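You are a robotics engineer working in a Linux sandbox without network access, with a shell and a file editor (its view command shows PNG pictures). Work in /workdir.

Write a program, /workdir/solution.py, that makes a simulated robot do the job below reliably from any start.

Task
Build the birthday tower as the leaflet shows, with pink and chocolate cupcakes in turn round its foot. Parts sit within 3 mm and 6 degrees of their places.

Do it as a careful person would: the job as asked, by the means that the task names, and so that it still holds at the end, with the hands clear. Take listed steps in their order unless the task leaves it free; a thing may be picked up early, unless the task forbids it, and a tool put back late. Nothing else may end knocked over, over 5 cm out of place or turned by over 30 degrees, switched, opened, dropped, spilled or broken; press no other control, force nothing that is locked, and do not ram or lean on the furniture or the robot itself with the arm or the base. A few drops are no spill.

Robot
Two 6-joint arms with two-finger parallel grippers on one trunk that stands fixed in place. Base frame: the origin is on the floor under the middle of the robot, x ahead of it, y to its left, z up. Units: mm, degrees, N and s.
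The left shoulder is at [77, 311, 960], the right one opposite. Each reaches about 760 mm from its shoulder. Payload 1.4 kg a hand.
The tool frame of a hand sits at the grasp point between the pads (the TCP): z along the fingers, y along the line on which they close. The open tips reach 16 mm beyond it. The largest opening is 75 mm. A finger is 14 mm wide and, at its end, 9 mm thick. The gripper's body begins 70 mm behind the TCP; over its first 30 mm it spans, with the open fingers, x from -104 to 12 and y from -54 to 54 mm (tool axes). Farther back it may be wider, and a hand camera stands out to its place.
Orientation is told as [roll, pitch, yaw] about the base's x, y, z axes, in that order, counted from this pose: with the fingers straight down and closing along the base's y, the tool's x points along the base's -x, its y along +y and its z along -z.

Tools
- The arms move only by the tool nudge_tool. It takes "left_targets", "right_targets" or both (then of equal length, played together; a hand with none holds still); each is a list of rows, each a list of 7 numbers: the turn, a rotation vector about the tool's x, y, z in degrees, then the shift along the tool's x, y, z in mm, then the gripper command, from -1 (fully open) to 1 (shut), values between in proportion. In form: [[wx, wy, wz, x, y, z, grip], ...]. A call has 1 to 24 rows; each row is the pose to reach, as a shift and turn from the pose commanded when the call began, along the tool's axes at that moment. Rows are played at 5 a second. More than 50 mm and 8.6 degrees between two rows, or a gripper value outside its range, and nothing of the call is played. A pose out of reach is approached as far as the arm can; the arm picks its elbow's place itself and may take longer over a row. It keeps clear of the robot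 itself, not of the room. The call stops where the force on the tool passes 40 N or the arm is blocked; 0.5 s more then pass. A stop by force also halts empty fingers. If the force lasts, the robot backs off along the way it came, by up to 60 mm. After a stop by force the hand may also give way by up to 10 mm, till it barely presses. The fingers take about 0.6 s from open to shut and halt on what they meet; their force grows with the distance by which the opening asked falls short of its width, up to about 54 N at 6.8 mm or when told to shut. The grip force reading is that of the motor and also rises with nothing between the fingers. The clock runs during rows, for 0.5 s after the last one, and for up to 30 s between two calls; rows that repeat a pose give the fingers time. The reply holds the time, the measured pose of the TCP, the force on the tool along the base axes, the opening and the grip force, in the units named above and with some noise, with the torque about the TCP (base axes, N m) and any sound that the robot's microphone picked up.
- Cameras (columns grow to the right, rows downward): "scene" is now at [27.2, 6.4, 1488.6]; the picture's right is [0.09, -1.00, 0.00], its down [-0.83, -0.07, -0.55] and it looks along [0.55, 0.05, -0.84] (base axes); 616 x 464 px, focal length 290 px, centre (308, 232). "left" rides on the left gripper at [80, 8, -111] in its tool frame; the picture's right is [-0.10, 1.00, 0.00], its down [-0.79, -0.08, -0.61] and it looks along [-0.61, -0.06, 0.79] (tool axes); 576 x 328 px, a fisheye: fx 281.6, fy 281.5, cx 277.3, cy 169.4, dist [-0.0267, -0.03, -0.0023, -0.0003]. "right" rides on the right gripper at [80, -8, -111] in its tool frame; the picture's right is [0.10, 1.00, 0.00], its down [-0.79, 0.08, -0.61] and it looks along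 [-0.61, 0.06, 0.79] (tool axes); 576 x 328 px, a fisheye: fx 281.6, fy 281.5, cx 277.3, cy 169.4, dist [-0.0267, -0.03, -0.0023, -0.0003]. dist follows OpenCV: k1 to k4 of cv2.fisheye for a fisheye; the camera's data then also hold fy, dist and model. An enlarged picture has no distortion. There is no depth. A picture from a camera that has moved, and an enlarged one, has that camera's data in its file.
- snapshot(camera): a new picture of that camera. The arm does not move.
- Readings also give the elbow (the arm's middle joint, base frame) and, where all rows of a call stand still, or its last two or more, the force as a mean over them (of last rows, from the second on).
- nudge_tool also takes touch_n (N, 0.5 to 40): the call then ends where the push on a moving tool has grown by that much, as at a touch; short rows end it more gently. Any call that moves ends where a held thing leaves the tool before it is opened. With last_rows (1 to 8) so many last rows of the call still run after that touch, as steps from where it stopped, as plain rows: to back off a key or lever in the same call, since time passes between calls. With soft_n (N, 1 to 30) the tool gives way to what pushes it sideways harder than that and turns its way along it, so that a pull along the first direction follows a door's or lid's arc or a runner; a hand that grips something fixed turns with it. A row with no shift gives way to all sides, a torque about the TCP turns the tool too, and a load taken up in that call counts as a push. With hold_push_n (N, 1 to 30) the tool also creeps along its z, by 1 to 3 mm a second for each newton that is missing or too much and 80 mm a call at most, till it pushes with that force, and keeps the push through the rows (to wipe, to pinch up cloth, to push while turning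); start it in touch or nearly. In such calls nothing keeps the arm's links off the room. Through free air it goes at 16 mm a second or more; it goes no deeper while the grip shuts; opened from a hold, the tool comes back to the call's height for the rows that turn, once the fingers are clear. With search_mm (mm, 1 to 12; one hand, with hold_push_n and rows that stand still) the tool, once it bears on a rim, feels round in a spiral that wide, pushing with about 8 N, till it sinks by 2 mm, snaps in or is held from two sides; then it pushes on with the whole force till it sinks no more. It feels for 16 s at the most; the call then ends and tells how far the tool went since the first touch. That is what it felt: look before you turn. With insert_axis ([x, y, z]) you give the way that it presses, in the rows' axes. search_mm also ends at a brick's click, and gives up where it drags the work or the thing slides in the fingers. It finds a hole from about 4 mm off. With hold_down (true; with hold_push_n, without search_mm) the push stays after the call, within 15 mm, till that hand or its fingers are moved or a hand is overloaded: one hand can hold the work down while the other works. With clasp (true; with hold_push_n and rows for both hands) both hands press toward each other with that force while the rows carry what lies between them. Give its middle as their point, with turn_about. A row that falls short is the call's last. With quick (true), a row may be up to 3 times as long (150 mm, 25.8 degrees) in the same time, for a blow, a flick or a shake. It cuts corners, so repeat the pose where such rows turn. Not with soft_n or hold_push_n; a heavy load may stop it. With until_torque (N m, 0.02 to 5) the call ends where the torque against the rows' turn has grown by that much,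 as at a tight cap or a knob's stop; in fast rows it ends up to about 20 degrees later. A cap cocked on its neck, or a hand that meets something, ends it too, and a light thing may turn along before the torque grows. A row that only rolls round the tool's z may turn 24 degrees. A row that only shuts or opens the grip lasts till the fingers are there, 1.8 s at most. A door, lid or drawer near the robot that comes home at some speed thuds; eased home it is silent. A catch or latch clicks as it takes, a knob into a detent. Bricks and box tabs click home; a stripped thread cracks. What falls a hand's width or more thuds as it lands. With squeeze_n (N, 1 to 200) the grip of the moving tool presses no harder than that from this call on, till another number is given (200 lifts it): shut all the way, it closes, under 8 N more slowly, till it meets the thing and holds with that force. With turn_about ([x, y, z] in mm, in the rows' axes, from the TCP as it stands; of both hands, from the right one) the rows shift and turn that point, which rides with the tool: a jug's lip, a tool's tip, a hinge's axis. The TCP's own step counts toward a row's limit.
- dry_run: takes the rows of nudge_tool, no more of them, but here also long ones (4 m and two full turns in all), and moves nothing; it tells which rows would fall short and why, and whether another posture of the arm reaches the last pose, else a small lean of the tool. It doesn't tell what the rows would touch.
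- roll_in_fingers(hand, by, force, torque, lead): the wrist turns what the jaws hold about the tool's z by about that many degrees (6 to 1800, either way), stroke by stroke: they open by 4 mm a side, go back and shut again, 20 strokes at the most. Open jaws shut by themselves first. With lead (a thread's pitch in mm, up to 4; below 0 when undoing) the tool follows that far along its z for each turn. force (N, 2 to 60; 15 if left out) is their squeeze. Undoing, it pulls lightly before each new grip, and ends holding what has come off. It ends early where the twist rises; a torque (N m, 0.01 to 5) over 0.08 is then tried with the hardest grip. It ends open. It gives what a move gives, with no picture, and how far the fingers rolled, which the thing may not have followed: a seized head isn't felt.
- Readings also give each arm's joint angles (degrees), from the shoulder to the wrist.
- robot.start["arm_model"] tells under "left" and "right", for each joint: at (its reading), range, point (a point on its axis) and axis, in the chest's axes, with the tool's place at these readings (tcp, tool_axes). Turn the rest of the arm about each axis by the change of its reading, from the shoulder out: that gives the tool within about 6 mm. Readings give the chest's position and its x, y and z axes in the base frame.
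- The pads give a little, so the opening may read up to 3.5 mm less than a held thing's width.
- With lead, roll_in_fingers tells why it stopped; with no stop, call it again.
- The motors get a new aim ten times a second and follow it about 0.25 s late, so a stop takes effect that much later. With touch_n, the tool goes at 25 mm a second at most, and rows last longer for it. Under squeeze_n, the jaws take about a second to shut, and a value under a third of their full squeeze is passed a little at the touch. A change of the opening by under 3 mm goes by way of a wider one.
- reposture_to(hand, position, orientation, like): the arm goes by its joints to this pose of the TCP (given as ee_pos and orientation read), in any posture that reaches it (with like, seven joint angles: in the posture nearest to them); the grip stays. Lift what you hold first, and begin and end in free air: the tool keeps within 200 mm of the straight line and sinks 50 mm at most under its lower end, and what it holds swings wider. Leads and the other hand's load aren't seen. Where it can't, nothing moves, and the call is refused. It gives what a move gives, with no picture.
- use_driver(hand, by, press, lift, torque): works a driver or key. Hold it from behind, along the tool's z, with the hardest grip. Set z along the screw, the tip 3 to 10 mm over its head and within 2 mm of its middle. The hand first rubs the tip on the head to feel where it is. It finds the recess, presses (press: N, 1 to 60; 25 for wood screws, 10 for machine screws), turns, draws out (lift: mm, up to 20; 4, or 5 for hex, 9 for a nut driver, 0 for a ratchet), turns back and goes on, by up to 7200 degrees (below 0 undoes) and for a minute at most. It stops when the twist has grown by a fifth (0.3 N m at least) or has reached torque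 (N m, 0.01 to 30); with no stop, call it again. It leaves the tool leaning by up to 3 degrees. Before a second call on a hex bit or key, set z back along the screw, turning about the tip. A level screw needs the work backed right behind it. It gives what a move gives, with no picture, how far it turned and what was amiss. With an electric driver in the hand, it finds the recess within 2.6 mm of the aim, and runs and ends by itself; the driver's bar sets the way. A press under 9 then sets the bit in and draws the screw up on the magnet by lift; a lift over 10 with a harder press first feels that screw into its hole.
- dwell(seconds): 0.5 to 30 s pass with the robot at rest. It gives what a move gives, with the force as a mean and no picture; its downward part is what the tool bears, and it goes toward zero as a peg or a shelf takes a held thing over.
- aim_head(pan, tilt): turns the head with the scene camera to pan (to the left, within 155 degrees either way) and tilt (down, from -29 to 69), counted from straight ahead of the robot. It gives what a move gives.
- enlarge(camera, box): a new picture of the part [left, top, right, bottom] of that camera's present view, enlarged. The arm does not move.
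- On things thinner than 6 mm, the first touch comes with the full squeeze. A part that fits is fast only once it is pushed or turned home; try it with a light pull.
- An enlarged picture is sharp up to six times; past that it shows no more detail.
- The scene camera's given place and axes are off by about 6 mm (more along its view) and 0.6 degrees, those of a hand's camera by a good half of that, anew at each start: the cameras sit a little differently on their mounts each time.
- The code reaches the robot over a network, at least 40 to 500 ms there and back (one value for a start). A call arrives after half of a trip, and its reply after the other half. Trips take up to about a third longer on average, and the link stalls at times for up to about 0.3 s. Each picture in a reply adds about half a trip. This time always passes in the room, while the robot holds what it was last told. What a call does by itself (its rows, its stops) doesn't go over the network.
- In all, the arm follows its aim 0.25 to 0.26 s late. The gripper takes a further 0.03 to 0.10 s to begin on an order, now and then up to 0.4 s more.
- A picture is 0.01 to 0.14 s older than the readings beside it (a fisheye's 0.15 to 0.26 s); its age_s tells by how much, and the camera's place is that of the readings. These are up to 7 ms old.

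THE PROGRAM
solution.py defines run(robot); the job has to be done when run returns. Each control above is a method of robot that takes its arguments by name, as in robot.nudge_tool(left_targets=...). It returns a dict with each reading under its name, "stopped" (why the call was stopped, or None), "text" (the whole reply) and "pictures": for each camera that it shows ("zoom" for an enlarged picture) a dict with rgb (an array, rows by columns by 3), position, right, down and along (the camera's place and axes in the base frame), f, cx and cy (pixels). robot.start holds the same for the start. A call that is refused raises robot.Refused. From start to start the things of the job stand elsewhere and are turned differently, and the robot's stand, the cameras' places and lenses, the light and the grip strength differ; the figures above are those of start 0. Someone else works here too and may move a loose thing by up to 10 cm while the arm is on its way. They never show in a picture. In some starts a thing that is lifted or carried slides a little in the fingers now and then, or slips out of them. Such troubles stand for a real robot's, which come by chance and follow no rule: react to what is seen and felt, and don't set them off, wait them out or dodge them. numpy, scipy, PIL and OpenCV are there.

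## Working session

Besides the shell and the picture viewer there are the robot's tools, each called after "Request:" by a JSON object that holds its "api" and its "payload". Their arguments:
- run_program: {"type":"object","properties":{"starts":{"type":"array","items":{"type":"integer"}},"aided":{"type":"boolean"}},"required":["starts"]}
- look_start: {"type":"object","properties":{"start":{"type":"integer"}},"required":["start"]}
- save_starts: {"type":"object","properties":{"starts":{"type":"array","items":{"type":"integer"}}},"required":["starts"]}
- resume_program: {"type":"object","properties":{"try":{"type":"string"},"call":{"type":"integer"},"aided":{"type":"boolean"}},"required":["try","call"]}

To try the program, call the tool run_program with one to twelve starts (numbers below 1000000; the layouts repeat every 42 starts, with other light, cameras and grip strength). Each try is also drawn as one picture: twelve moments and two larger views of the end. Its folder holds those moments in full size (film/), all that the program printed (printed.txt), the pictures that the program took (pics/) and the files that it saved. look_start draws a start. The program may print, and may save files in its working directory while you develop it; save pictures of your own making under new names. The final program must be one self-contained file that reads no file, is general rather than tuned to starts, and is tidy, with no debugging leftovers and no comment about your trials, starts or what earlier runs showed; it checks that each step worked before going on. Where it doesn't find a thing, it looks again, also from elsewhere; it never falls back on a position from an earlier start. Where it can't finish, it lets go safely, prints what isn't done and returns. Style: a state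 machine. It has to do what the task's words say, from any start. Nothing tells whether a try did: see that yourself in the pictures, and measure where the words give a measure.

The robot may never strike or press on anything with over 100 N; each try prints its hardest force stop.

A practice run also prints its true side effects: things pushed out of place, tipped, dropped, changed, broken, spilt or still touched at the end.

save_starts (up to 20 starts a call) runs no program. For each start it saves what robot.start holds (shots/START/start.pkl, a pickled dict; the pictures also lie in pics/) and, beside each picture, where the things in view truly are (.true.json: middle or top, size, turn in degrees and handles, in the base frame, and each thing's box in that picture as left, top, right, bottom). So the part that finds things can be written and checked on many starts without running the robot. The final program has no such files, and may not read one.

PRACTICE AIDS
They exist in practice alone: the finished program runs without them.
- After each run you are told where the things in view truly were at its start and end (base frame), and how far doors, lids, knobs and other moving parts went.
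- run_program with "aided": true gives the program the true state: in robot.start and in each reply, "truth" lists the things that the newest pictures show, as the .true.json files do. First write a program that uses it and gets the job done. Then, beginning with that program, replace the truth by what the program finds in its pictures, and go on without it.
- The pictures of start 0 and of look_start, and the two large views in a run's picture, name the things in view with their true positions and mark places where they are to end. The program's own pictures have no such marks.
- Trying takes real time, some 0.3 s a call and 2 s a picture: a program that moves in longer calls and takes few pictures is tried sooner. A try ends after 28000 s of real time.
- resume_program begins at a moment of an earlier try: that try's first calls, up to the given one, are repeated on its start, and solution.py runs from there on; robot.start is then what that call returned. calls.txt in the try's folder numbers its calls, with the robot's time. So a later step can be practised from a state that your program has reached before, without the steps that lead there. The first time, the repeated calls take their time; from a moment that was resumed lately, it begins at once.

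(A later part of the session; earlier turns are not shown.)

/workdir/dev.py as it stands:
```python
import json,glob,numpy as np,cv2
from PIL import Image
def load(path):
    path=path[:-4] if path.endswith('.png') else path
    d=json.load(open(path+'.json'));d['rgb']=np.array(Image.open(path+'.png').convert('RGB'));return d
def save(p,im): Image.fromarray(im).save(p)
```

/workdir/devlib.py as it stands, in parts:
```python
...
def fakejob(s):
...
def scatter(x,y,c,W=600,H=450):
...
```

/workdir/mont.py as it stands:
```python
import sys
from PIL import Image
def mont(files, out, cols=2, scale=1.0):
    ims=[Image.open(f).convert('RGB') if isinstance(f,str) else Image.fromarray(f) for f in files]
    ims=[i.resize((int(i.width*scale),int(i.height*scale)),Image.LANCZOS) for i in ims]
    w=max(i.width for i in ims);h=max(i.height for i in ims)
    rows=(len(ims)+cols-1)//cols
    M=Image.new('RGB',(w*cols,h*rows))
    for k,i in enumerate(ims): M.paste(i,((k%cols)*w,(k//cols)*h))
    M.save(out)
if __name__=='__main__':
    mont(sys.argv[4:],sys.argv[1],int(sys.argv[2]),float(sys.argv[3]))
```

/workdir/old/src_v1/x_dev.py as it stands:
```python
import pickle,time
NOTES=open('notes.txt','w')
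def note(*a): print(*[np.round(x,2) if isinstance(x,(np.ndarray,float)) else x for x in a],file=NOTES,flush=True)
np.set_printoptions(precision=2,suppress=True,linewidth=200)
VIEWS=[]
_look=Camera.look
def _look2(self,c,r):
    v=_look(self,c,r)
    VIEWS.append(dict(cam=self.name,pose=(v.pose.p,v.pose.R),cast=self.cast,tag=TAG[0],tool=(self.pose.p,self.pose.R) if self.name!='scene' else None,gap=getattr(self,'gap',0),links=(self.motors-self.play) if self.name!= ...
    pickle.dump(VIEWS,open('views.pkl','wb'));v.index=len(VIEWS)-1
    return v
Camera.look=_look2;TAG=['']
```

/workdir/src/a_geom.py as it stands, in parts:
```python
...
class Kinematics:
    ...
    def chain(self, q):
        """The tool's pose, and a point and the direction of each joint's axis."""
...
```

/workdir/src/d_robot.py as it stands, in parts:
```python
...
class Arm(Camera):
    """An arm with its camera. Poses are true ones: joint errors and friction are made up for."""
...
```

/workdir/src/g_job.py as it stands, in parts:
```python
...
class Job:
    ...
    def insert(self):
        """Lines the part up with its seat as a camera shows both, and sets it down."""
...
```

```bash
cd /workdir; python - <<'E'
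import pickle,numpy as np
np.set_printoptions(precision=2,suppress=True,linewidth=200,floatmode='fixed',sign=' ')
L=pickle.load(open('runs/034_start12/log.pkl','rb'))
print(L[0]['text'][:600])
for d in L[:34]:print(d['n'],'el%.0f'%d['j2'][2],'want',d['want'][1:4],'gotJ',(d['j2']-d['j0'])[1:4],'creepJ',(d['j2']-d['j1'])[1:4],'IK-J',(d['m2']-d['j2'])[1:4],'aim-J',(d['aim']-d['j2'])[1:4])
D=np.array([d['m2']-d['j2'] for d in L]);el=np.array([d['j2'][2] for d in L])
for lo,hi in((0,55),(55,70),(70,170)):m=(el>lo)&(el<hi);print(lo,m.sum(),D[m].mean(0),D[m].std(0))
print('J noise',np.std([d['j2']-d['j1'] for d in L],0)/1.41,'IK noise',np.std([d['m2']-d['m1'] for d in L],0)/1.41,'p',np.std([d['r2'][0]-d['r1'][0] for d in L],0)/1.41)
E
grep settle runs/034_start12/notes.txt | cut -c1-100
```

```text
time: 4.7
left_ee_pos: [595.6, 348.8, 875.7]
left_orientation: [0.2, -25.0, -7.1]
left_force: [-3.5, -0.6, -0.5]
left_mean force: [-3.92, -0.82, -0.53]
left_wrist_torque: [-0.01, -0.01, 0.01]
left_finger_gap: 74.8
left_grasp_force: 0.1
left_joint angles: [-5.9, 51.1, 0.0, 55.8, 48.6, 84.7, -11.8]
left_elbow: [284.2, 323.8, 1127.2]
right_ee_pos: [262.5, -466.8, 1014.7]
right_orientation: [-0.8, 0.0, 0.0]
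right_force: [-0.4, 0.0, 0.1]
right_mean force: [0.22, -0.14, 0.03]
right_wrist_torque: [0.01, -0.01, 0.02]
right_finger_gap: 75.0
right_grasp_force: 0.1
right_joint angles: [-33.8, 5.6, 0.0, 9
5 el56 want [ 27.78 -27.57   0.27] gotJ [ 28.10 -28.10   0.60] creepJ [ 0.00  0.00  0.00] IK-J [ 0.10 -0.29  0.22] aim-J [ 0.58 -0.36  0.51]
6 el51 want [ 8.02 -4.46 -3.49] gotJ [ 8.00 -4.60 -3.60] creepJ [ 0.00  0.00  0.00] IK-J [ 0.16 -0.31  0.26] aim-J [ 0.73 -0.54 -0.39]
4 el44 want [-1.49 -7.36  8.43] gotJ [-1.00 -7.30  8.50] creepJ [ 0.00  0.00  0.00] IK-J [ 0.10 -0.25  0.15] aim-J [ 0.28 -0.72  0.68]
6 el35 want [ 9.45 -8.98 -0.95] gotJ [ 9.10 -8.90 -0.90] creepJ [ 0.00 -0.10  0.10] IK-J [ 0.31 -0.62  0.32] aim-J [ 0.92 -0.81  0.62]
2 el36 want [ 0.32  0.00  0.00] gotJ [ 0.20  0.50  0.00] creepJ [ 0.00  0.00  0.00] IK-J [ 0.13 -0.25  0.12] aim-J [ 0.98 -0.92  0.28]
2 el34 want [ 0.00 -0.23 -0.35] gotJ [ 0.20 -1.20 -0.10] creepJ [-0.10  0.00  0.00] IK-J [ 0.19 -0.34  0.15] aim-J [-0.06  0.31 -0.73]
3 el36 want [ 0.00  0.57  0.00] gotJ [ 0.20  1.60  0.30] creepJ [ 0.00 -0.10  0.00] IK-J [ 0.05 -0.14  0.09] aim-J [-0.00  0.08 -0.35]
4 el34 want [ 0.00 -1.47  0.00] gotJ [-0.20 -2.10  0.40] creepJ [ 0.10  0.00  0.00] IK-J [ 0.13 -0.38  0.15] aim-J [ 0.26  0.04 -0.50]
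4 el38 want [ 0.00  1.12 -0.54] gotJ [ 0.10  3.90 -2.30] creepJ [ 0.00  0.00  0.00] IK-J [ 0.14 -0.30  0.17] aim-J [ 0.04 -1.86  1.07]
4 el37 want [-1.47  0.00 -0.33] gotJ [-1.30 -0.70 -0.10] creepJ [-0.20  0.20 -0.10] IK-J [ 0.41 -0.80  0.39] aim-J [-0.79 -0.35  0.01]
2 el38 want [ 0.00  0.46  0.00] gotJ [ 0.00  0.60  0.40] creepJ [ 0.00 -0.10  0.00] IK-J [ 0.20 -0.37  0.26] aim-J [ 0.26 -0.97  0.45]
3 el48 want [-11.42  11.05   0.11] gotJ [-11.20  10.00   0.90] creepJ [-0.10  0.00  0.00] IK-J [ 0.17 -0.27  0.11] aim-J [-0.93  0.35  0.42]
6 el40 want [ 8.92 -6.16 -2.66] gotJ [ 8.90 -7.10 -3.00] creepJ [ 0.00  0.00  0.00] IK-J [ 0.09 -0.12  0.04] aim-J [ 0.75 -0.54 -0.02]
4 el43 want [ 0.00  1.15  0.00] gotJ [ 0.10  2.30 -0.50] creepJ [ 0.00  0.00  0.00] IK-J [ 0.18 -0.30  0.23] aim-J [-0.25 -0.69  0.72]
4 el40 want [ 0.00 -1.33  0.65] gotJ [-0.10 -2.80  1.70] creepJ [ 0.00  0.00  0.00] IK-J [-0.00 -0.00 -0.09] aim-J [ 0.04 -0.02 -0.00]
5 el43 want [ 0.00  1.63 -1.07] gotJ [ 0.30  2.60 -1.90] creepJ [ 0.00  0.00  0.00] IK-J [ 0.13 -0.43  0.31] aim-J [-0.54 -0.13 -0.00]
3 el42 want [-0.63  0.00  0.00] gotJ [-0.40 -0.30  0.30] creepJ [-0.10  0.00  0.00] IK-J [ 0.15 -0.22  0.17] aim-J [-1.12 -0.13 -0.05]
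3 el43 want [-0.29  0.00  0.00] gotJ [-0.50  0.40 -0.20] creepJ [ 0.00  0.00  0.00] IK-J [ 0.09 -0.18  0.10] aim-J [-0.77 -0.62  0.31]
4 el71 want [-20.48  27.42  -6.71] gotJ [-21.00  28.10  -7.00] creepJ [-0.30  0.50 -0.20] IK-J [ 0.09 -0.16  0.09] aim-J [-0.41 -0.23 -0.17]
6 el66 want [ 8.46 -4.34 -4.00] gotJ [ 8.40 -4.70 -3.90] creepJ [ 0.00  0.00  0.00] IK-J [ 0.12 -0.21  0.10] aim-J [ 0.75 -0.56 -0.53]
2 el66 want [ 0.28  0.00  0.28] gotJ [ 0.00  0.10  0.40] creepJ [ 0.00  0.10  0.00] IK-J [ 0.11 -0.19  0.09] aim-J [ 0.98 -0.26  0.50]
2 el66 want [ 0.22  0.00 -0.16] gotJ [ 0.50 -0.10  0.00] creepJ [ 0.00 -0.10  0.00] IK-J [ 0.08 -0.06 -0.00] aim-J [ 0.61 -0.04 -0.72]
2 el66 want [-0.23  0.00 -0.16] gotJ [-0.30  0.30 -0.90] creepJ [-0.10  0.00 -0.10] IK-J [ 0.08 -0.12  0.16] aim-J [-0.74 -0.31  0.09]
2 el67 want [-0.13  0.00  0.37] gotJ [-0.20  0.30  0.70] creepJ [-0.10  0.00  0.10] IK-J [ 0.10 -0.13  0.05] aim-J [-0.65 -0.37  0.62]
2 el67 want [ 0.00  0.00 -0.48] gotJ [ 0.10  0.00 -0.90] creepJ [ 0.00  0.00  0.00] IK-J [ 0.08 -0.18  0.11] aim-J [-0.07 -0.08 -0.02]
2 el67 want [ 0.00  0.00  0.29] gotJ [ 0.00  0.10  0.70] creepJ [ 0.00  0.00  0.00] IK-J [ 0.05 -0.23  0.09] aim-J [ 0.01 -0.23  0.54]
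2 el67 want [ 0.00  0.00 -0.29] gotJ [ 0.00  0.00 -0.20] creepJ [ 0.00  0.00  0.00] IK-J [-0.01 -0.11  0.03] aim-J [-0.03 -0.18 -0.55]
3 el63 want [-3.57 -4.31  7.89] gotJ [-3.90 -3.40  7.40] creepJ [ 0.00 -0.20  0.10] IK-J [ 0.06 -0.18  0.15] aim-J [-0.48 -1.68  1.16]
6 el58 want [ 8.37 -5.31 -3.21] gotJ [ 8.20 -5.60 -3.00] creepJ [ 0.00  0.00  0.00] IK-J [ 0.02 -0.11  0.06] aim-J [ 1.09 -1.06 -0.33]
2 el58 want [ 0.39  0.00  0.00] gotJ [ 0.20  0.10 -0.10] creepJ [ 0.10  0.00  0.00] IK-J [-0.04  0.01 -0.03] aim-J [ 1.14 -0.68  0.43]
2 el58 want [ 0.16  0.00  0.00] gotJ [ 0.20  0.20 -0.20] creepJ [ 0.00  0.00  0.00] IK-J [ 0.04 -0.09  0.08] aim-J [ 1.00 -0.67  0.44]
2 el58 want [-0.13  0.00  0.00] gotJ [-0.10 -0.20  0.60] creepJ [ 0.00  0.00  0.00] IK-J [ 0.07 -0.22  0.08] aim-J [-0.52 -0.37 -0.25]
2 el57 want [ 0.00  0.00 -0.25] gotJ [ 0.00 -0.80  0.00] creepJ [ 0.00  0.00  0.00] IK-J [ 0.11 -0.20  0.11] aim-J [ 0.28  0.10 -0.55]
3 el58 want [ 0.00  0.78 -0.26] gotJ [ 0.10  0.60 -0.50] creepJ [ 0.00  0.00  0.00] IK-J [ 0.12 -0.26  0.17] aim-J [ 0.22  0.23 -0.15]
0 24 [-0.00  0.13 -0.27  0.15  0.00  0.00] [ 0.03  0.09  0.18  0.11  0.05  0.04]
55 34 [-0.00  0.07 -0.16  0.08  0.00 -0.01] [ 0.03  0.04  0.08  0.07  0.05  0.04]
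70 27 [ 0.01  0.03 -0.08  0.04  0.00 -0.00] [ 0.03  0.05  0.05  0.06  0.05  0.05]
J noise [ 0.03  0.04  0.06  0.04  0.03  0.02] IK noise [ 0.02  0.05  0.10  0.08  0.03  0.02] p [ 0.20  0.19  0.17]
5 8   settle 0 [-0.56  0.08 -0.39] [-0.56  0.08 -0.39] [ 0.01  0.09 -0.06]
23 37   settle 14 [-0.53  0.89 -3.25] [ 2.93 -0.38  2.46] [ 0.26 -0.28 -0.37]
37 61   settle 10 [-4.95  0.34 -6.01] [ 0.58  0.11 -0.62] [-0.01  0.23 -0.1 ]
55 88   settle 14 [-1.78 -0.3  -2.79] [1.22 0.17 1.35] [ 0.16 -0.17 -0.49]
73 115   settle 14 [-0.78 -1.36 -3.58] [-3.13 -0.52 -3.33] [0.22 0.52 0.11]
91 143   settle 14 [-0.94  1.15 -0.32] [ 2.86 -0.19  2.59] [-0.17 -0.54 -0.48]
109 170   settle 14 [-3.44  1.   -3.73] [-0.13  0.66  0.74] [-0.27  0.02 -0.13]
119 186   settle 6 [-1.72  1.32 -3.08] [0.17 0.25 1.04] [-0.27 -0.17 -0.27]
129 202   settle 6 [ 0.62 -0.67 -0.65] [-0.64 -0.16 -0.19] [-0.    0.15 -0.52]
137 215   settle 4 [-1.81  1.81 -0.21] [0.21 0.51 0.02] [-0.16 -0.33 -0.24]
143 225   settle 2 [-0.95  1.07 -0.77] [-0.08  0.12 -0.55] [-0.29 -0.24 -0.1 ]
153 240   settle 6 [-1.22 -0.27 -1.  ] [-0.19 -0.24 -0.68] [ 0.37  0.07 -0.13]
163 256   settle 6 [-1.02  0.56 -0.68] [ 0.   -0.39 -0.44] [-0.28 -0.23  0.31]
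171 269   settle 4 [-1.39  0.29 -0.41] [ 0.23 -0.33  0.  ] [0.03 0.08 0.38]
```

```bash
cd /workdir; export OMP_NUM_THREADS=1; cat > tmp/t.py <<'E'
import sys;sys.path.insert(0,'/workdir')
from devlib import *
import re
np.set_printoptions(precision=2,suppress=True,linewidth=200,floatmode='fixed',sign=' ')
L=pickle.load(open('runs/034_start12/log.pkl','rb'));j,_=fakejob(12);k=j.arms['left'].kinematics
def g(t,n):return np.array(eval(re.search(n+r': (\[.*\])',t).group(1)))
X=[];Y=[];W=[];G=[]
for i,d in enumerate(L):
    F=g(d['text'],'left_mean force');T=g(d['text'],'left_wrist_torque')*1000;t,P,A=k.chain(d['j2'])
    tau=np.cross(A,t.p-P)@F+A@T;lead=-tau*Arm.GIVE;X.append(d['aim']-d['j2']);Y.append(lead);W.append(d['want']);G.append(d['j2']-d['j0'])
    if i<20:print('el%.0f'%d['j2'][2],'want',d['want'][1:4],'got',(d['j2']-d['j0'])[1:4],'aim-J',(d['aim']-d['j2'])[1:4],'torque lead',lead[1:4])
X,Y,W,G=map(np.array,(X,Y,W,G));el=np.array([d['j2'][2] for d in L])
mont([scatter(X[:,q],Y[:,q],(el<50)*1+(el<70)*1,500,400) for q in (1,2,3)]+[scatter(np.clip(W[:,q],-2,2),Y[:,q],(el<50)*1+(el<70)*1,500,400) for q in (1,2,3)],'tmp/o.png',3)
E
python tmp/t.py
```

```text
el56 want [ 27.78 -27.57   0.27] got [ 28.10 -28.10   0.60] aim-J [ 0.58 -0.36  0.51] torque lead [-0.43 -0.83 -5.53]
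el51 want [ 8.02 -4.46 -3.49] got [ 8.00 -4.60 -3.60] aim-J [ 0.73 -0.54 -0.39] torque lead [-0.44 -0.77 -5.22]
el44 want [-1.49 -7.36  8.43] got [-1.00 -7.30  8.50] aim-J [ 0.28 -0.72  0.68] torque lead [-0.40 -0.63 -4.47]
el35 want [ 9.45 -8.98 -0.95] got [ 9.10 -8.90 -0.90] aim-J [ 0.92 -0.81  0.62] torque lead [-0.34 -0.56 -4.44]
el36 want [ 0.32  0.00  0.00] got [ 0.20  0.50  0.00] aim-J [ 0.98 -0.92  0.28] torque lead [-0.45 -0.68 -5.19]
el34 want [ 0.00 -0.23 -0.35] got [ 0.20 -1.20 -0.10] aim-J [-0.06  0.31 -0.73] torque lead [ 0.08  0.08  0.34]
el36 want [ 0.00  0.57  0.00] got [ 0.20  1.60  0.30] aim-J [-0.00  0.08 -0.35] torque lead [-0.42 -0.57 -4.02]
el34 want [ 0.00 -1.47  0.00] got [-0.20 -2.10  0.40] aim-J [ 0.26  0.04 -0.50] torque lead [-0.54 -0.74 -5.48]
el38 want [ 0.00  1.12 -0.54] got [ 0.10  3.90 -2.30] aim-J [ 0.04 -1.86  1.07] torque lead [ 0.38  0.71  5.77]
el37 want [-1.47  0.00 -0.33] got [-1.30 -0.70 -0.10] aim-J [-0.79 -0.35  0.01] torque lead [ 0.42  0.77  6.08]
el38 want [ 0.00  0.46  0.00] got [ 0.00  0.60  0.40] aim-J [ 0.26 -0.97  0.45] torque lead [-0.39 -0.56 -4.01]
el48 want [-11.42  11.05   0.11] got [-11.20  10.00   0.90] aim-J [-0.93  0.35  0.42] torque lead [ 0.07  0.27  2.28]
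el40 want [ 8.92 -6.16 -2.66] got [ 8.90 -7.10 -3.00] aim-J [ 0.75 -0.54 -0.02] torque lead [-0.55 -0.85 -6.10]
el43 want [ 0.00  1.15  0.00] got [ 0.10  2.30 -0.50] aim-J [-0.25 -0.69  0.72] torque lead [ 0.28  0.61  4.76]
el40 want [ 0.00 -1.33  0.65] got [-0.10 -2.80  1.70] aim-J [ 0.04 -0.02 -0.00] torque lead [-0.28 -0.44 -3.31]
el43 want [ 0.00  1.63 -1.07] got [ 0.30  2.60 -1.90] aim-J [-0.54 -0.13 -0.00] torque lead [ 0.37  0.62  4.48]
el42 want [-0.63  0.00  0.00] got [-0.40 -0.30  0.30] aim-J [-1.12 -0.13 -0.05] torque lead [-0.11  0.11  1.66]
el43 want [-0.29  0.00  0.00] got [-0.50  0.40 -0.20] aim-J [-0.77 -0.62  0.31] torque lead [-0.15 -0.00  0.81]
el71 want [-20.48  27.42  -6.71] got [-21.00  28.10  -7.00] aim-J [-0.41 -0.23 -0.17] torque lead [ 0.28  0.71  4.53]
el66 want [ 8.46 -4.34 -4.00] got [ 8.40 -4.70 -3.90] aim-J [ 0.75 -0.56 -0.53] torque lead [-0.27 -0.67 -4.43]
```

View /workdir/tmp/o.png

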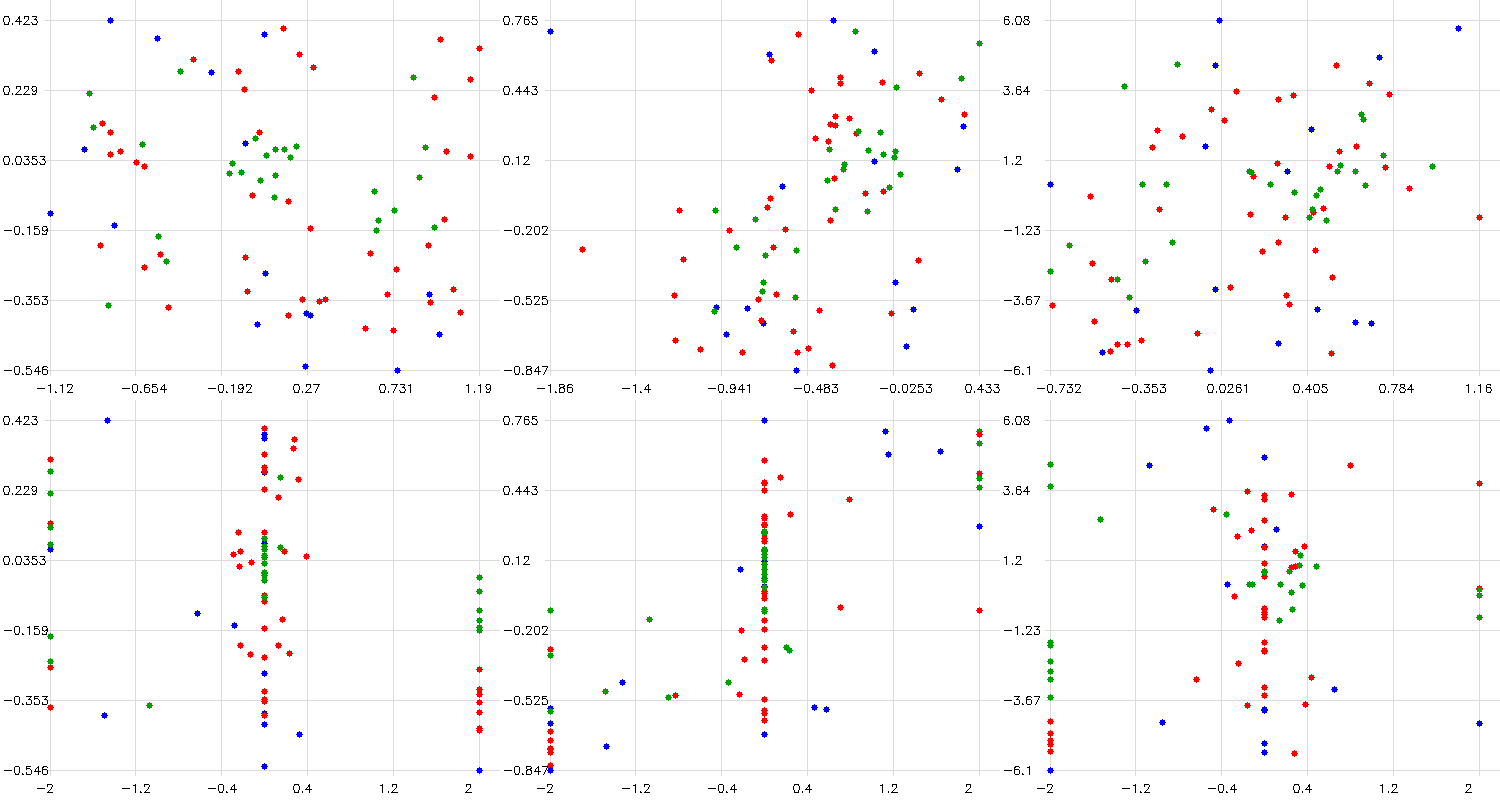

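```bash
cd /workdir && ls && wc -l src/* && cat mk.sh && cat ed.py && cat src/a_geom.py src/b_view.py
```

```text
__pycache__
dev.py
devlib.py
ed.py
fit0.py
fitm.py
geo.py
mk.sh
mont.py
old
pics
runs
shots
solution.py
src
start0
t1.py
t2.py
t3.py
tmp
  168 src/a_geom.py
  184 src/b_view.py
   74 src/base0.py
  235 src/c_models.py
  255 src/d_robot.py
   51 src/e_find.py
  192 src/f_space.py
  492 src/g_job.py
   18 src/x_cal.py
   75 src/x_dev.py
   60 src/x_exp1.py
   14 src/x_exp2.py
   42 src/x_fric.py
    6 src/x_skip.py
   14 src/x_t.py
 1880 total
cd /workdir && cat src/[a-k]_*.py src/x_dev.py $1 > solution.py && python -m py_compile solution.py && python -m pyflakes solution.py 2>/dev/null | grep -v -e redefinition -e experiment
def ed(f,*pairs):
    p='/workdir/src/'+f;s=open(p).read()
    for a,b in zip(pairs[::2],pairs[1::2]):
        assert s.count(a)==1,(f,s.count(a),a)
        s=s.replace(a,b)
    open(p,'w').write(s)
def between(f,a,b,new):
    p='/workdir/src/'+f;s=open(p).read();i=s.index(a);j=s.index(b,i+1) if b else len(s)
    open(p,'w').write(s[:i]+new+s[j:])
"""Builds the birthday tower: pillars, cupcakes, cake and candles.

Every thing is found by fitting the outline of its model to a picture. The stand doubles as the
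gauge on which each arm learns where its hand truly is. Units are mm, degrees, N and s.
"""
from dataclasses import dataclass, replace
from functools import cache
from itertools import product

import cv2
import numpy as np
from scipy.spatial.transform import Rotation


# ---------------------------------------------------------------- geometry

UP = np.array([0.0, 0.0, 1.0])
FINGERS_DOWN = np.diag([-1.0, 1.0, -1.0])
norm = np.linalg.norm


def rot(vector):
    return cv2.Rodrigues(np.radians(np.asarray(vector, float)))[0]


def rotvec(matrix):
    return Rotation.from_matrix(matrix).as_rotvec(degrees=True)


def wrap(angle, period=360.0):
    return (angle + period / 2) % period - period / 2


def radial(angle):
    """Level unit vectors at the given bearings."""
    a = np.radians(np.asarray(angle, float))
    return np.stack([np.cos(a), np.sin(a), 0 * a], -1)


def bearing(vector):
    return np.degrees(np.arctan2(vector[..., 1], vector[..., 0]))


def lean(heading, pitch, roll=0.0):
    """The hand faces `heading` and its fingers swing forward from straight down by `pitch`."""
    return rot(UP * heading) @ rot([0, -pitch, 0]) @ FINGERS_DOWN @ rot(UP * roll)


class Pose:
    """A rigid placement; `@` chains it with another pose or applies it to points."""

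    def __init__(self, p=(0, 0, 0), R=None):
        self.p = np.array(p, float)
        self.R = np.eye(3) if R is None else np.array(R, float)

    def __matmul__(self, other):
        if isinstance(other, Pose):
            return Pose(self.p + self.R @ other.p, self.R @ other.R)
        return np.asarray(other, float) @ self.R.T + self.p

    def __add__(self, shift):
        return Pose(self.p + shift, self.R)

    def inv(self):
        return Pose(-self.R.T @ self.p, self.R.T)

    def moved(self, step):
        """Shifted by step[:3] and turned about its own origin by step[3:], in outer axes."""
        return Pose(self.p + step[:3], rot(step[3:]) @ self.R)

    def step_to(self, other):
        return np.r_[other.p - self.p, rotvec(other.R @ self.R.T)]

    @property
    def yaw(self):
        return bearing(self.R[:, 0])

    @property
    def tilt(self):
        return np.degrees(np.arccos(np.clip(self.R[2, 2], -1, 1)))


def between(start, goal, shares):
    """Positions and orientations along the straight way from one pose to another."""
    steps = np.outer(shares, start.step_to(goal))
    return start.p + steps[:, :3], Rotation.from_rotvec(steps[:, 3:], degrees=True).as_matrix() @ start.R


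def swing(axis):
    """The least rotation that brings this unit vector upright."""
    across = np.cross(axis, UP)
    return rot(across / (norm(across) + 1e-9) * np.degrees(np.arctan2(norm(across), axis[2])))


def upright(x, y, z, yaw=0.0):
    return Pose([x, y, z], rot(UP * yaw))


class Kinematics:
    """A turning base, three parallel joints and a two-joint wrist."""

    JOINTS = [0, 1, 3, 4, 5, 6]
    HOME = np.array([0.0, 0.0, 90.0, 90.0, 90.0, 0.0])

    def __init__(self, model, chest):
        self.zero = np.array(model['at'])[self.JOINTS]
        self.limits = np.array(model['range'])[self.JOINTS]
        self.points = np.array(model['point'])[self.JOINTS] + chest
        self.axes = np.array(model['axis'])[self.JOINTS]
        self.axes /= norm(self.axes, axis=1)[:, None]
        self.tip = Pose(np.array(model['tcp']) + chest,
                        Rotation.from_matrix(np.array(model['tool_axes']).T).as_matrix())
        # Restate the chain at HOME, where all its axes lie along those of the base.
        self.tip, self.points, axes = self.chain(self.HOME)
        self.tip.R, self.axes, self.zero = np.round(self.tip.R), np.round(axes), self.HOME
        self.base = self.points[0]
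        self.points[1:, 1] = self.base[1]
        self.points[4:] = [self.points[5, 0], self.base[1], self.points[4, 2]]
        self.wrist = self.tip.inv() @ self.points[5]
        self.signs = self.axes[range(6), [2, 1, 1, 1, 0, 2]]

    def chain(self, q):
        """The tool's pose, and a point and the direction of each joint's axis."""
        link, points, axes = Pose(), [], []
        for point, axis, angle in zip(self.points, self.axes, q - self.zero):
            points.append(link @ point)
            axes.append(link.R @ axis)
            turn = rot(axis * angle)
            link = link @ Pose(point - turn @ point, turn)
        return link @ self.tip, np.array(points), np.array(axes)

    def tool(self, q):
        return self.chain(q)[0]

    def solve(self, p, R):
        """Joint angles for arrays of tool poses, and the degrees left to the nearest limit."""
        wrist = p + R @ self.wrist - self.base
        turn = np.arctan2(wrist[..., 1], wrist[..., 0])
        c, s, D = np.cos(turn)[..., None], np.sin(turn)[..., None], R @ self.tip.R.T
        ahead, aside = c * D[..., 0, :] + s * D[..., 1, :], c * D[..., 1, :] - s * D[..., 0, :]
        pitch = np.arctan2(ahead[..., 2], D[..., 2, 2])
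        side = -np.arcsin(np.clip(aside[..., 2], -1, 1))
        roll = np.arctan2(aside[..., 0], aside[..., 1])
        # In the arm's plane a point is the complex number up + 1j * ahead.
        flat = (self.points - self.base) @ [1j, 0, 1]
        upper, fore, hand = np.diff(flat[1:5])
        span = wrist[..., 2] + 1j * norm(wrist[..., :2], axis=-1) - hand * np.exp(1j * pitch) - flat[1]
        cosine = (abs(span) ** 2 - abs(upper) ** 2 - abs(fore) ** 2) / (2 * abs(upper * fore))
        bend = np.degrees(np.arccos(np.clip(cosine, -1, 1)))
        elbow = np.radians(bend) - np.angle(fore / upper)
        shoulder = np.angle(span / (upper + fore * np.exp(1j * elbow)))
        turns = np.stack([turn, shoulder, elbow, pitch - shoulder - elbow, side, roll], -1)
        q = self.zero + self.signs * wrap(np.degrees(turns))
        room = np.minimum(q - self.limits[:, 0], self.limits[:, 1] - q).min(-1)
        return q, np.minimum(room, np.where(cosine < 1, bend - 16, -16 - 100 * (cosine - 1)))

    def wrist_points(self, joints, p, R):
        """The middles of the two bulky wrist motors."""
        turns = (joints - self.zero) * self.signs
        ahead, pitch = radial(turns[..., 0]), np.radians(turns[..., 1:4].sum(-1))[..., None]
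        top, back = ahead * np.cos(pitch) - UP * np.sin(pitch), ahead * np.sin(pitch) + UP * np.cos(pitch)
        wrist = p + R @ self.wrist
        return np.stack([wrist + 55 * top, wrist + norm(self.points[4] - self.points[3]) * back], -2)

    def joints(self, pose):
        return self.solve(pose.p, pose.R)[0]


# ---------------------------------------------------------------- pictures

def ramp(value, low, high):
    return np.clip((value - low) / (high - low), 0, 1)


def sample(image, pixels):
    flat = pixels.reshape(-1, 2).astype(np.float32)
    grid = np.resize(flat, (len(flat) // 1024 + 1, 1024, 2))
    values = cv2.remap(image, grid, None, cv2.INTER_LINEAR, borderMode=cv2.BORDER_REPLICATE)
    return values.ravel()[:len(flat)].reshape(pixels.shape[:-1])


def camera_pose(picture):
    axes = np.array([picture['right'], picture['down'], picture['along']]).T
    return Pose(picture['position'], Rotation.from_matrix(axes).as_matrix())


def colour_cast(picture):
    """The mean tint of a wide picture, most of which shows grey furniture and floor."""
    pixels = cv2.blur(picture['rgb'].astype(np.float32), (5, 5))[::4, ::4].reshape(-1, 3)
    pixels = pixels[(pixels.min(1) > 50) & (pixels.max(1) < 240)]
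    return np.median(pixels / pixels.mean(1, keepdims=True), 0)


def to_pixels(lens, points):
    flat = points[..., :2] / np.maximum(points[..., 2:], 1)
    if lens.get('model') == 'fisheye':
        reach = norm(flat, axis=-1, keepdims=True) + 1e-9
        angle = np.arctan(reach)
        flat = flat / reach * angle * np.polyval([*lens['dist'][::-1], 1], angle ** 2)
    return flat * lens['f'] + [lens['cx'] - 0.5, lens['cy'] - 0.5]


class View:
    """A picture from a known place, as maps of lightness, of tints and of the things' colours."""

    CONTRAST = {'light': 0.08, 'blue': 0.04, 'yellow': 0.05, 'rosy': 0.025}

    def __init__(self, picture, pose, cast):
        self.lens, self.pose = picture, pose
        image = cv2.GaussianBlur(picture['rgb'].astype(np.float32), (0, 0), 0.8) / cast
        r, g, b = cv2.split(image)
        mean, red = (r + g + b) / 3, (r - g) / (r + g + 20)
        blue, yellow = (b - r) / (b + r + 20), (g - b) / (g + b + 20)
        rosy = (r + b - 2 * g) / (r + b + 2 * g + 40)
        self.tints = {'light': np.log(mean + 12), 'blue': blue, 'yellow': yellow, 'rosy': rosy}
        self.colours = {
            'any': np.ones_like(mean),
            'cool': ramp(blue, -0.03, 0.02),
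            'blue': ramp(blue, 0.06, 0.14),
            'gold': ramp(yellow, 0.25, 0.38),
            'warm': ramp(-blue, 0.06, 0.12),
            'pink': ramp(rosy, 0.035, 0.07) * ramp(red, 0.05, 0.1) * ramp(yellow, 0.03, -0.01),
            'brown': ramp(red, 0.04, 0.09) * ramp(rosy, 0.0, 0.02) * ramp(yellow, -0.02, 0.02)
                     * ramp(yellow, 0.3, 0.2) * ramp(mean, 130, 95),
            'white': ramp(np.hypot(blue, rosy), 0.17, 0.1) * ramp(mean, 70, 110),
            'dark': ramp(mean, 130, 100) * ramp(abs(blue), 0.3, 0.2),
        }
        self.covered = np.zeros_like(mean)

    def project(self, points):
        return to_pixels(self.lens, (points - self.pose.p) @ self.pose.R)

    def cover(self, points):
        """Marks the hull of these points as hiding whatever lies behind it."""
        hull = cv2.convexHull(np.clip(self.project(points), -4000, 4000).astype(np.int32))
        cv2.fillConvexPoly(self.covered, hull, 1.0)

    def shows(self, pixels):
        height, width = self.covered.shape
        inside = (pixels > 3).all(-1) & (pixels < [width - 4, height - 4]).all(-1)
        return inside & (sample(self.covered, pixels) < 0.5)

    def scale(self, point):
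        """Pixels to a millimetre at this point."""
        return self.lens['f'] / max((point - self.pose.p) @ self.pose.R[:, 2], 60)


class Outline:
    """Points on a model's edges as one camera sees them.

    An edge's style is (tint, sign, colour, roughness): going inward the tint rises (+1), falls
    (-1) or does either (0), just inside lies that colour, and it strays by so many millimetres.
    """

    def __init__(self, view, model, pose):
        edges = model(pose.inv() @ view.pose.p)
        self.view = view
        self.points, along, inward = (np.concatenate([e[i] for e in edges]) for i in (1, 2, 3))
        self.styles = list(dict.fromkeys(e[0] for e in edges))
        self.style = np.repeat([self.styles.index(e[0]) for e in edges], [len(e[1]) for e in edges])
        self.stray = np.maximum(np.array([s[3] for s in self.styles])[self.style] * view.scale(pose.p), 0.7)
        self.pixels = view.project(pose @ self.points)
        self.along = view.project(pose @ (self.points + 0.1 * along)) - self.pixels
        self.along /= norm(self.along, axis=1)[:, None] + 1e-9
        across = self.along[:, ::-1] * [-1, 1]
        inside = view.project(pose @ (self.points + 0.1 * inward)) - self.pixels
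        self.normals = across * np.where((across * inside).sum(1) < 0, -1, 1)[:, None]

    def match(self, clouds, spread):
        """For each placement of its points, the share of the outline with an edge within `spread` px."""
        pixels = self.view.project(clouds)
        shown, met = self.view.shows(pixels), np.zeros(pixels.shape[:2])
        for index, (tint, sign, colour, _) in enumerate(self.styles):
            chosen = self.style == index
            offset = self.normals[chosen] * (spread + self.stray[chosen, None])
            inside, outside = pixels[:, chosen] + offset, pixels[:, chosen] - offset
            rise = (sample(self.view.tints[tint], inside) - sample(self.view.tints[tint], outside)) / View.CONTRAST[tint]
            met[:, chosen] = ramp(sign * rise if sign else abs(rise), 0.4, 1.5) * sample(self.view.colours[colour], inside)
        return (met * shown).sum(1) / np.maximum(shown.sum(1), 0.3 * len(self.points))

    def trace(self, reach):
        """The pixel of the best edge within `reach` px of each point, and its weight."""
        steps = np.arange(-reach - 3, reach + 4.0)
        lines = self.pixels[:, None] + self.normals[:, None] * steps[:, None]
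        rise, gate = np.zeros((2, len(lines), len(steps) - 2))
        for index, (tint, sign, colour, _) in enumerate(self.styles):
            chosen = self.style == index
            profile = sum(sample(self.view.tints[tint], lines[chosen] + side * self.along[chosen, None])
                          for side in (-1.2, 0, 1.2)) / (3 * View.CONTRAST[tint])
            slope = profile[:, 2:] - profile[:, :-2]
            rise[chosen] = sign * slope if sign else abs(slope)
            gate[chosen] = sample(self.view.colours[colour], lines[chosen, 2:] + 1.5 * self.normals[chosen, None])
        peaks = (rise[:, 1:-1] >= rise[:, 2:]) & (rise[:, 1:-1] > rise[:, :-2]) & (gate[:, 1:-1] > 0.3)
        score = peaks * np.sqrt(np.maximum(rise[:, 1:-1], 0)) * np.exp(-(steps[2:-2] / reach) ** 2 / 2)
        row, best = np.arange(len(lines)), score.argmax(1)
        before, top, after = (rise[row, best + k] for k in range(3))
        offset = steps[best + 2] + np.clip((before - after) / 2 / np.minimum(before - 2 * top + after, -1e-9), -0.5, 0.5)
        weight = np.minimum(top, 1) * (top > 0.3) * (score[row, best] > 0) * self.view.shows(self.pixels)
        return self.pixels + self.normals * offset[:, None], weight


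class Sighting:
    """A model's pose fitted to a view, held near `prior` by the spreads in `slack`.

    `share` tells how much of the visible outline lies on edges, `information` how firmly the
    picture alone fixes the pose.
    """

    def __init__(self, view, model, pose, slack, reaches=(8, 5, 3, 2), prior=None):
        prior = prior or pose
        stiffness = np.diag(np.asarray(slack, float) ** -2) if np.ndim(slack) == 1 else np.linalg.inv(slack)
        for reach in reaches:
            outline = Outline(view, model, pose)
            found, strength = outline.trace(max(reach, int(2 * outline.stray.max())))
            for narrowing in 0.7 ** np.arange(4):
                points = pose @ outline.points
                pixels = view.project(points)
                miss = ((found - pixels) * outline.normals).sum(1)
                slope = np.stack([((view.project(points + d) - pixels) * outline.normals).sum(1)
                                  for d in np.eye(3) * 0.01], 1) / 0.01
                slope = np.c_[slope, np.radians(np.cross(points - pose.p, slope))]
                width = np.maximum(outline.stray, 0.45 * reach * narrowing)
                weight = strength * (0.7 / outline.stray) / (1 + (miss / width) ** 2) ** 2
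                self.information = slope.T @ (slope * weight[:, None])
                pull = slope.T @ (weight * miss) + stiffness @ pose.step_to(prior)
                pose = pose.moved(np.linalg.solve(self.information + stiffness, pull))
        self.pose, self.outline, self.miss = pose, outline, miss
        self.met = (abs(miss) < 1.9 * outline.stray) & (strength > 0)
        self.share = self.met.sum() / max(view.shows(outline.pixels).sum(), 0.2 * len(miss))


def grid(reach, step):
    """Level shifts that fill a disc."""
    ticks = np.arange(-(reach // step), reach // step + 1) * step
    shifts = np.stack([*np.meshgrid(ticks, ticks), np.zeros((len(ticks),) * 2)], -1).reshape(-1, 3)
    return shifts[norm(shifts, axis=1) <= reach]


def sweep(view, model, guess, reach, step, turns=(0,), count=3, plane=np.eye(3)):
    """The poses near a guess, shifted by up to `reach` and turned in a plane, at which the outline matches best."""
    shifts, ranked = grid(reach, step) @ plane.T, []
    for turn in turns:
        pose = guess.moved(np.r_[0, 0, 0, plane[:, 2] * turn])
        outline = Outline(view, model, pose)
        scores = outline.match(pose @ outline.points + shifts[:, None], 0.5 * step * view.scale(guess.p) + 0.8)
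        for _ in range(count):
            best = scores.argmax()
            ranked.append((scores[best], pose + shifts[best]))
            scores[norm(shifts - shifts[best], axis=1) < 2.5 * step] = 0
    return [pose for _, pose in sorted(ranked, key=lambda entry: -entry[0])[:count]]
```

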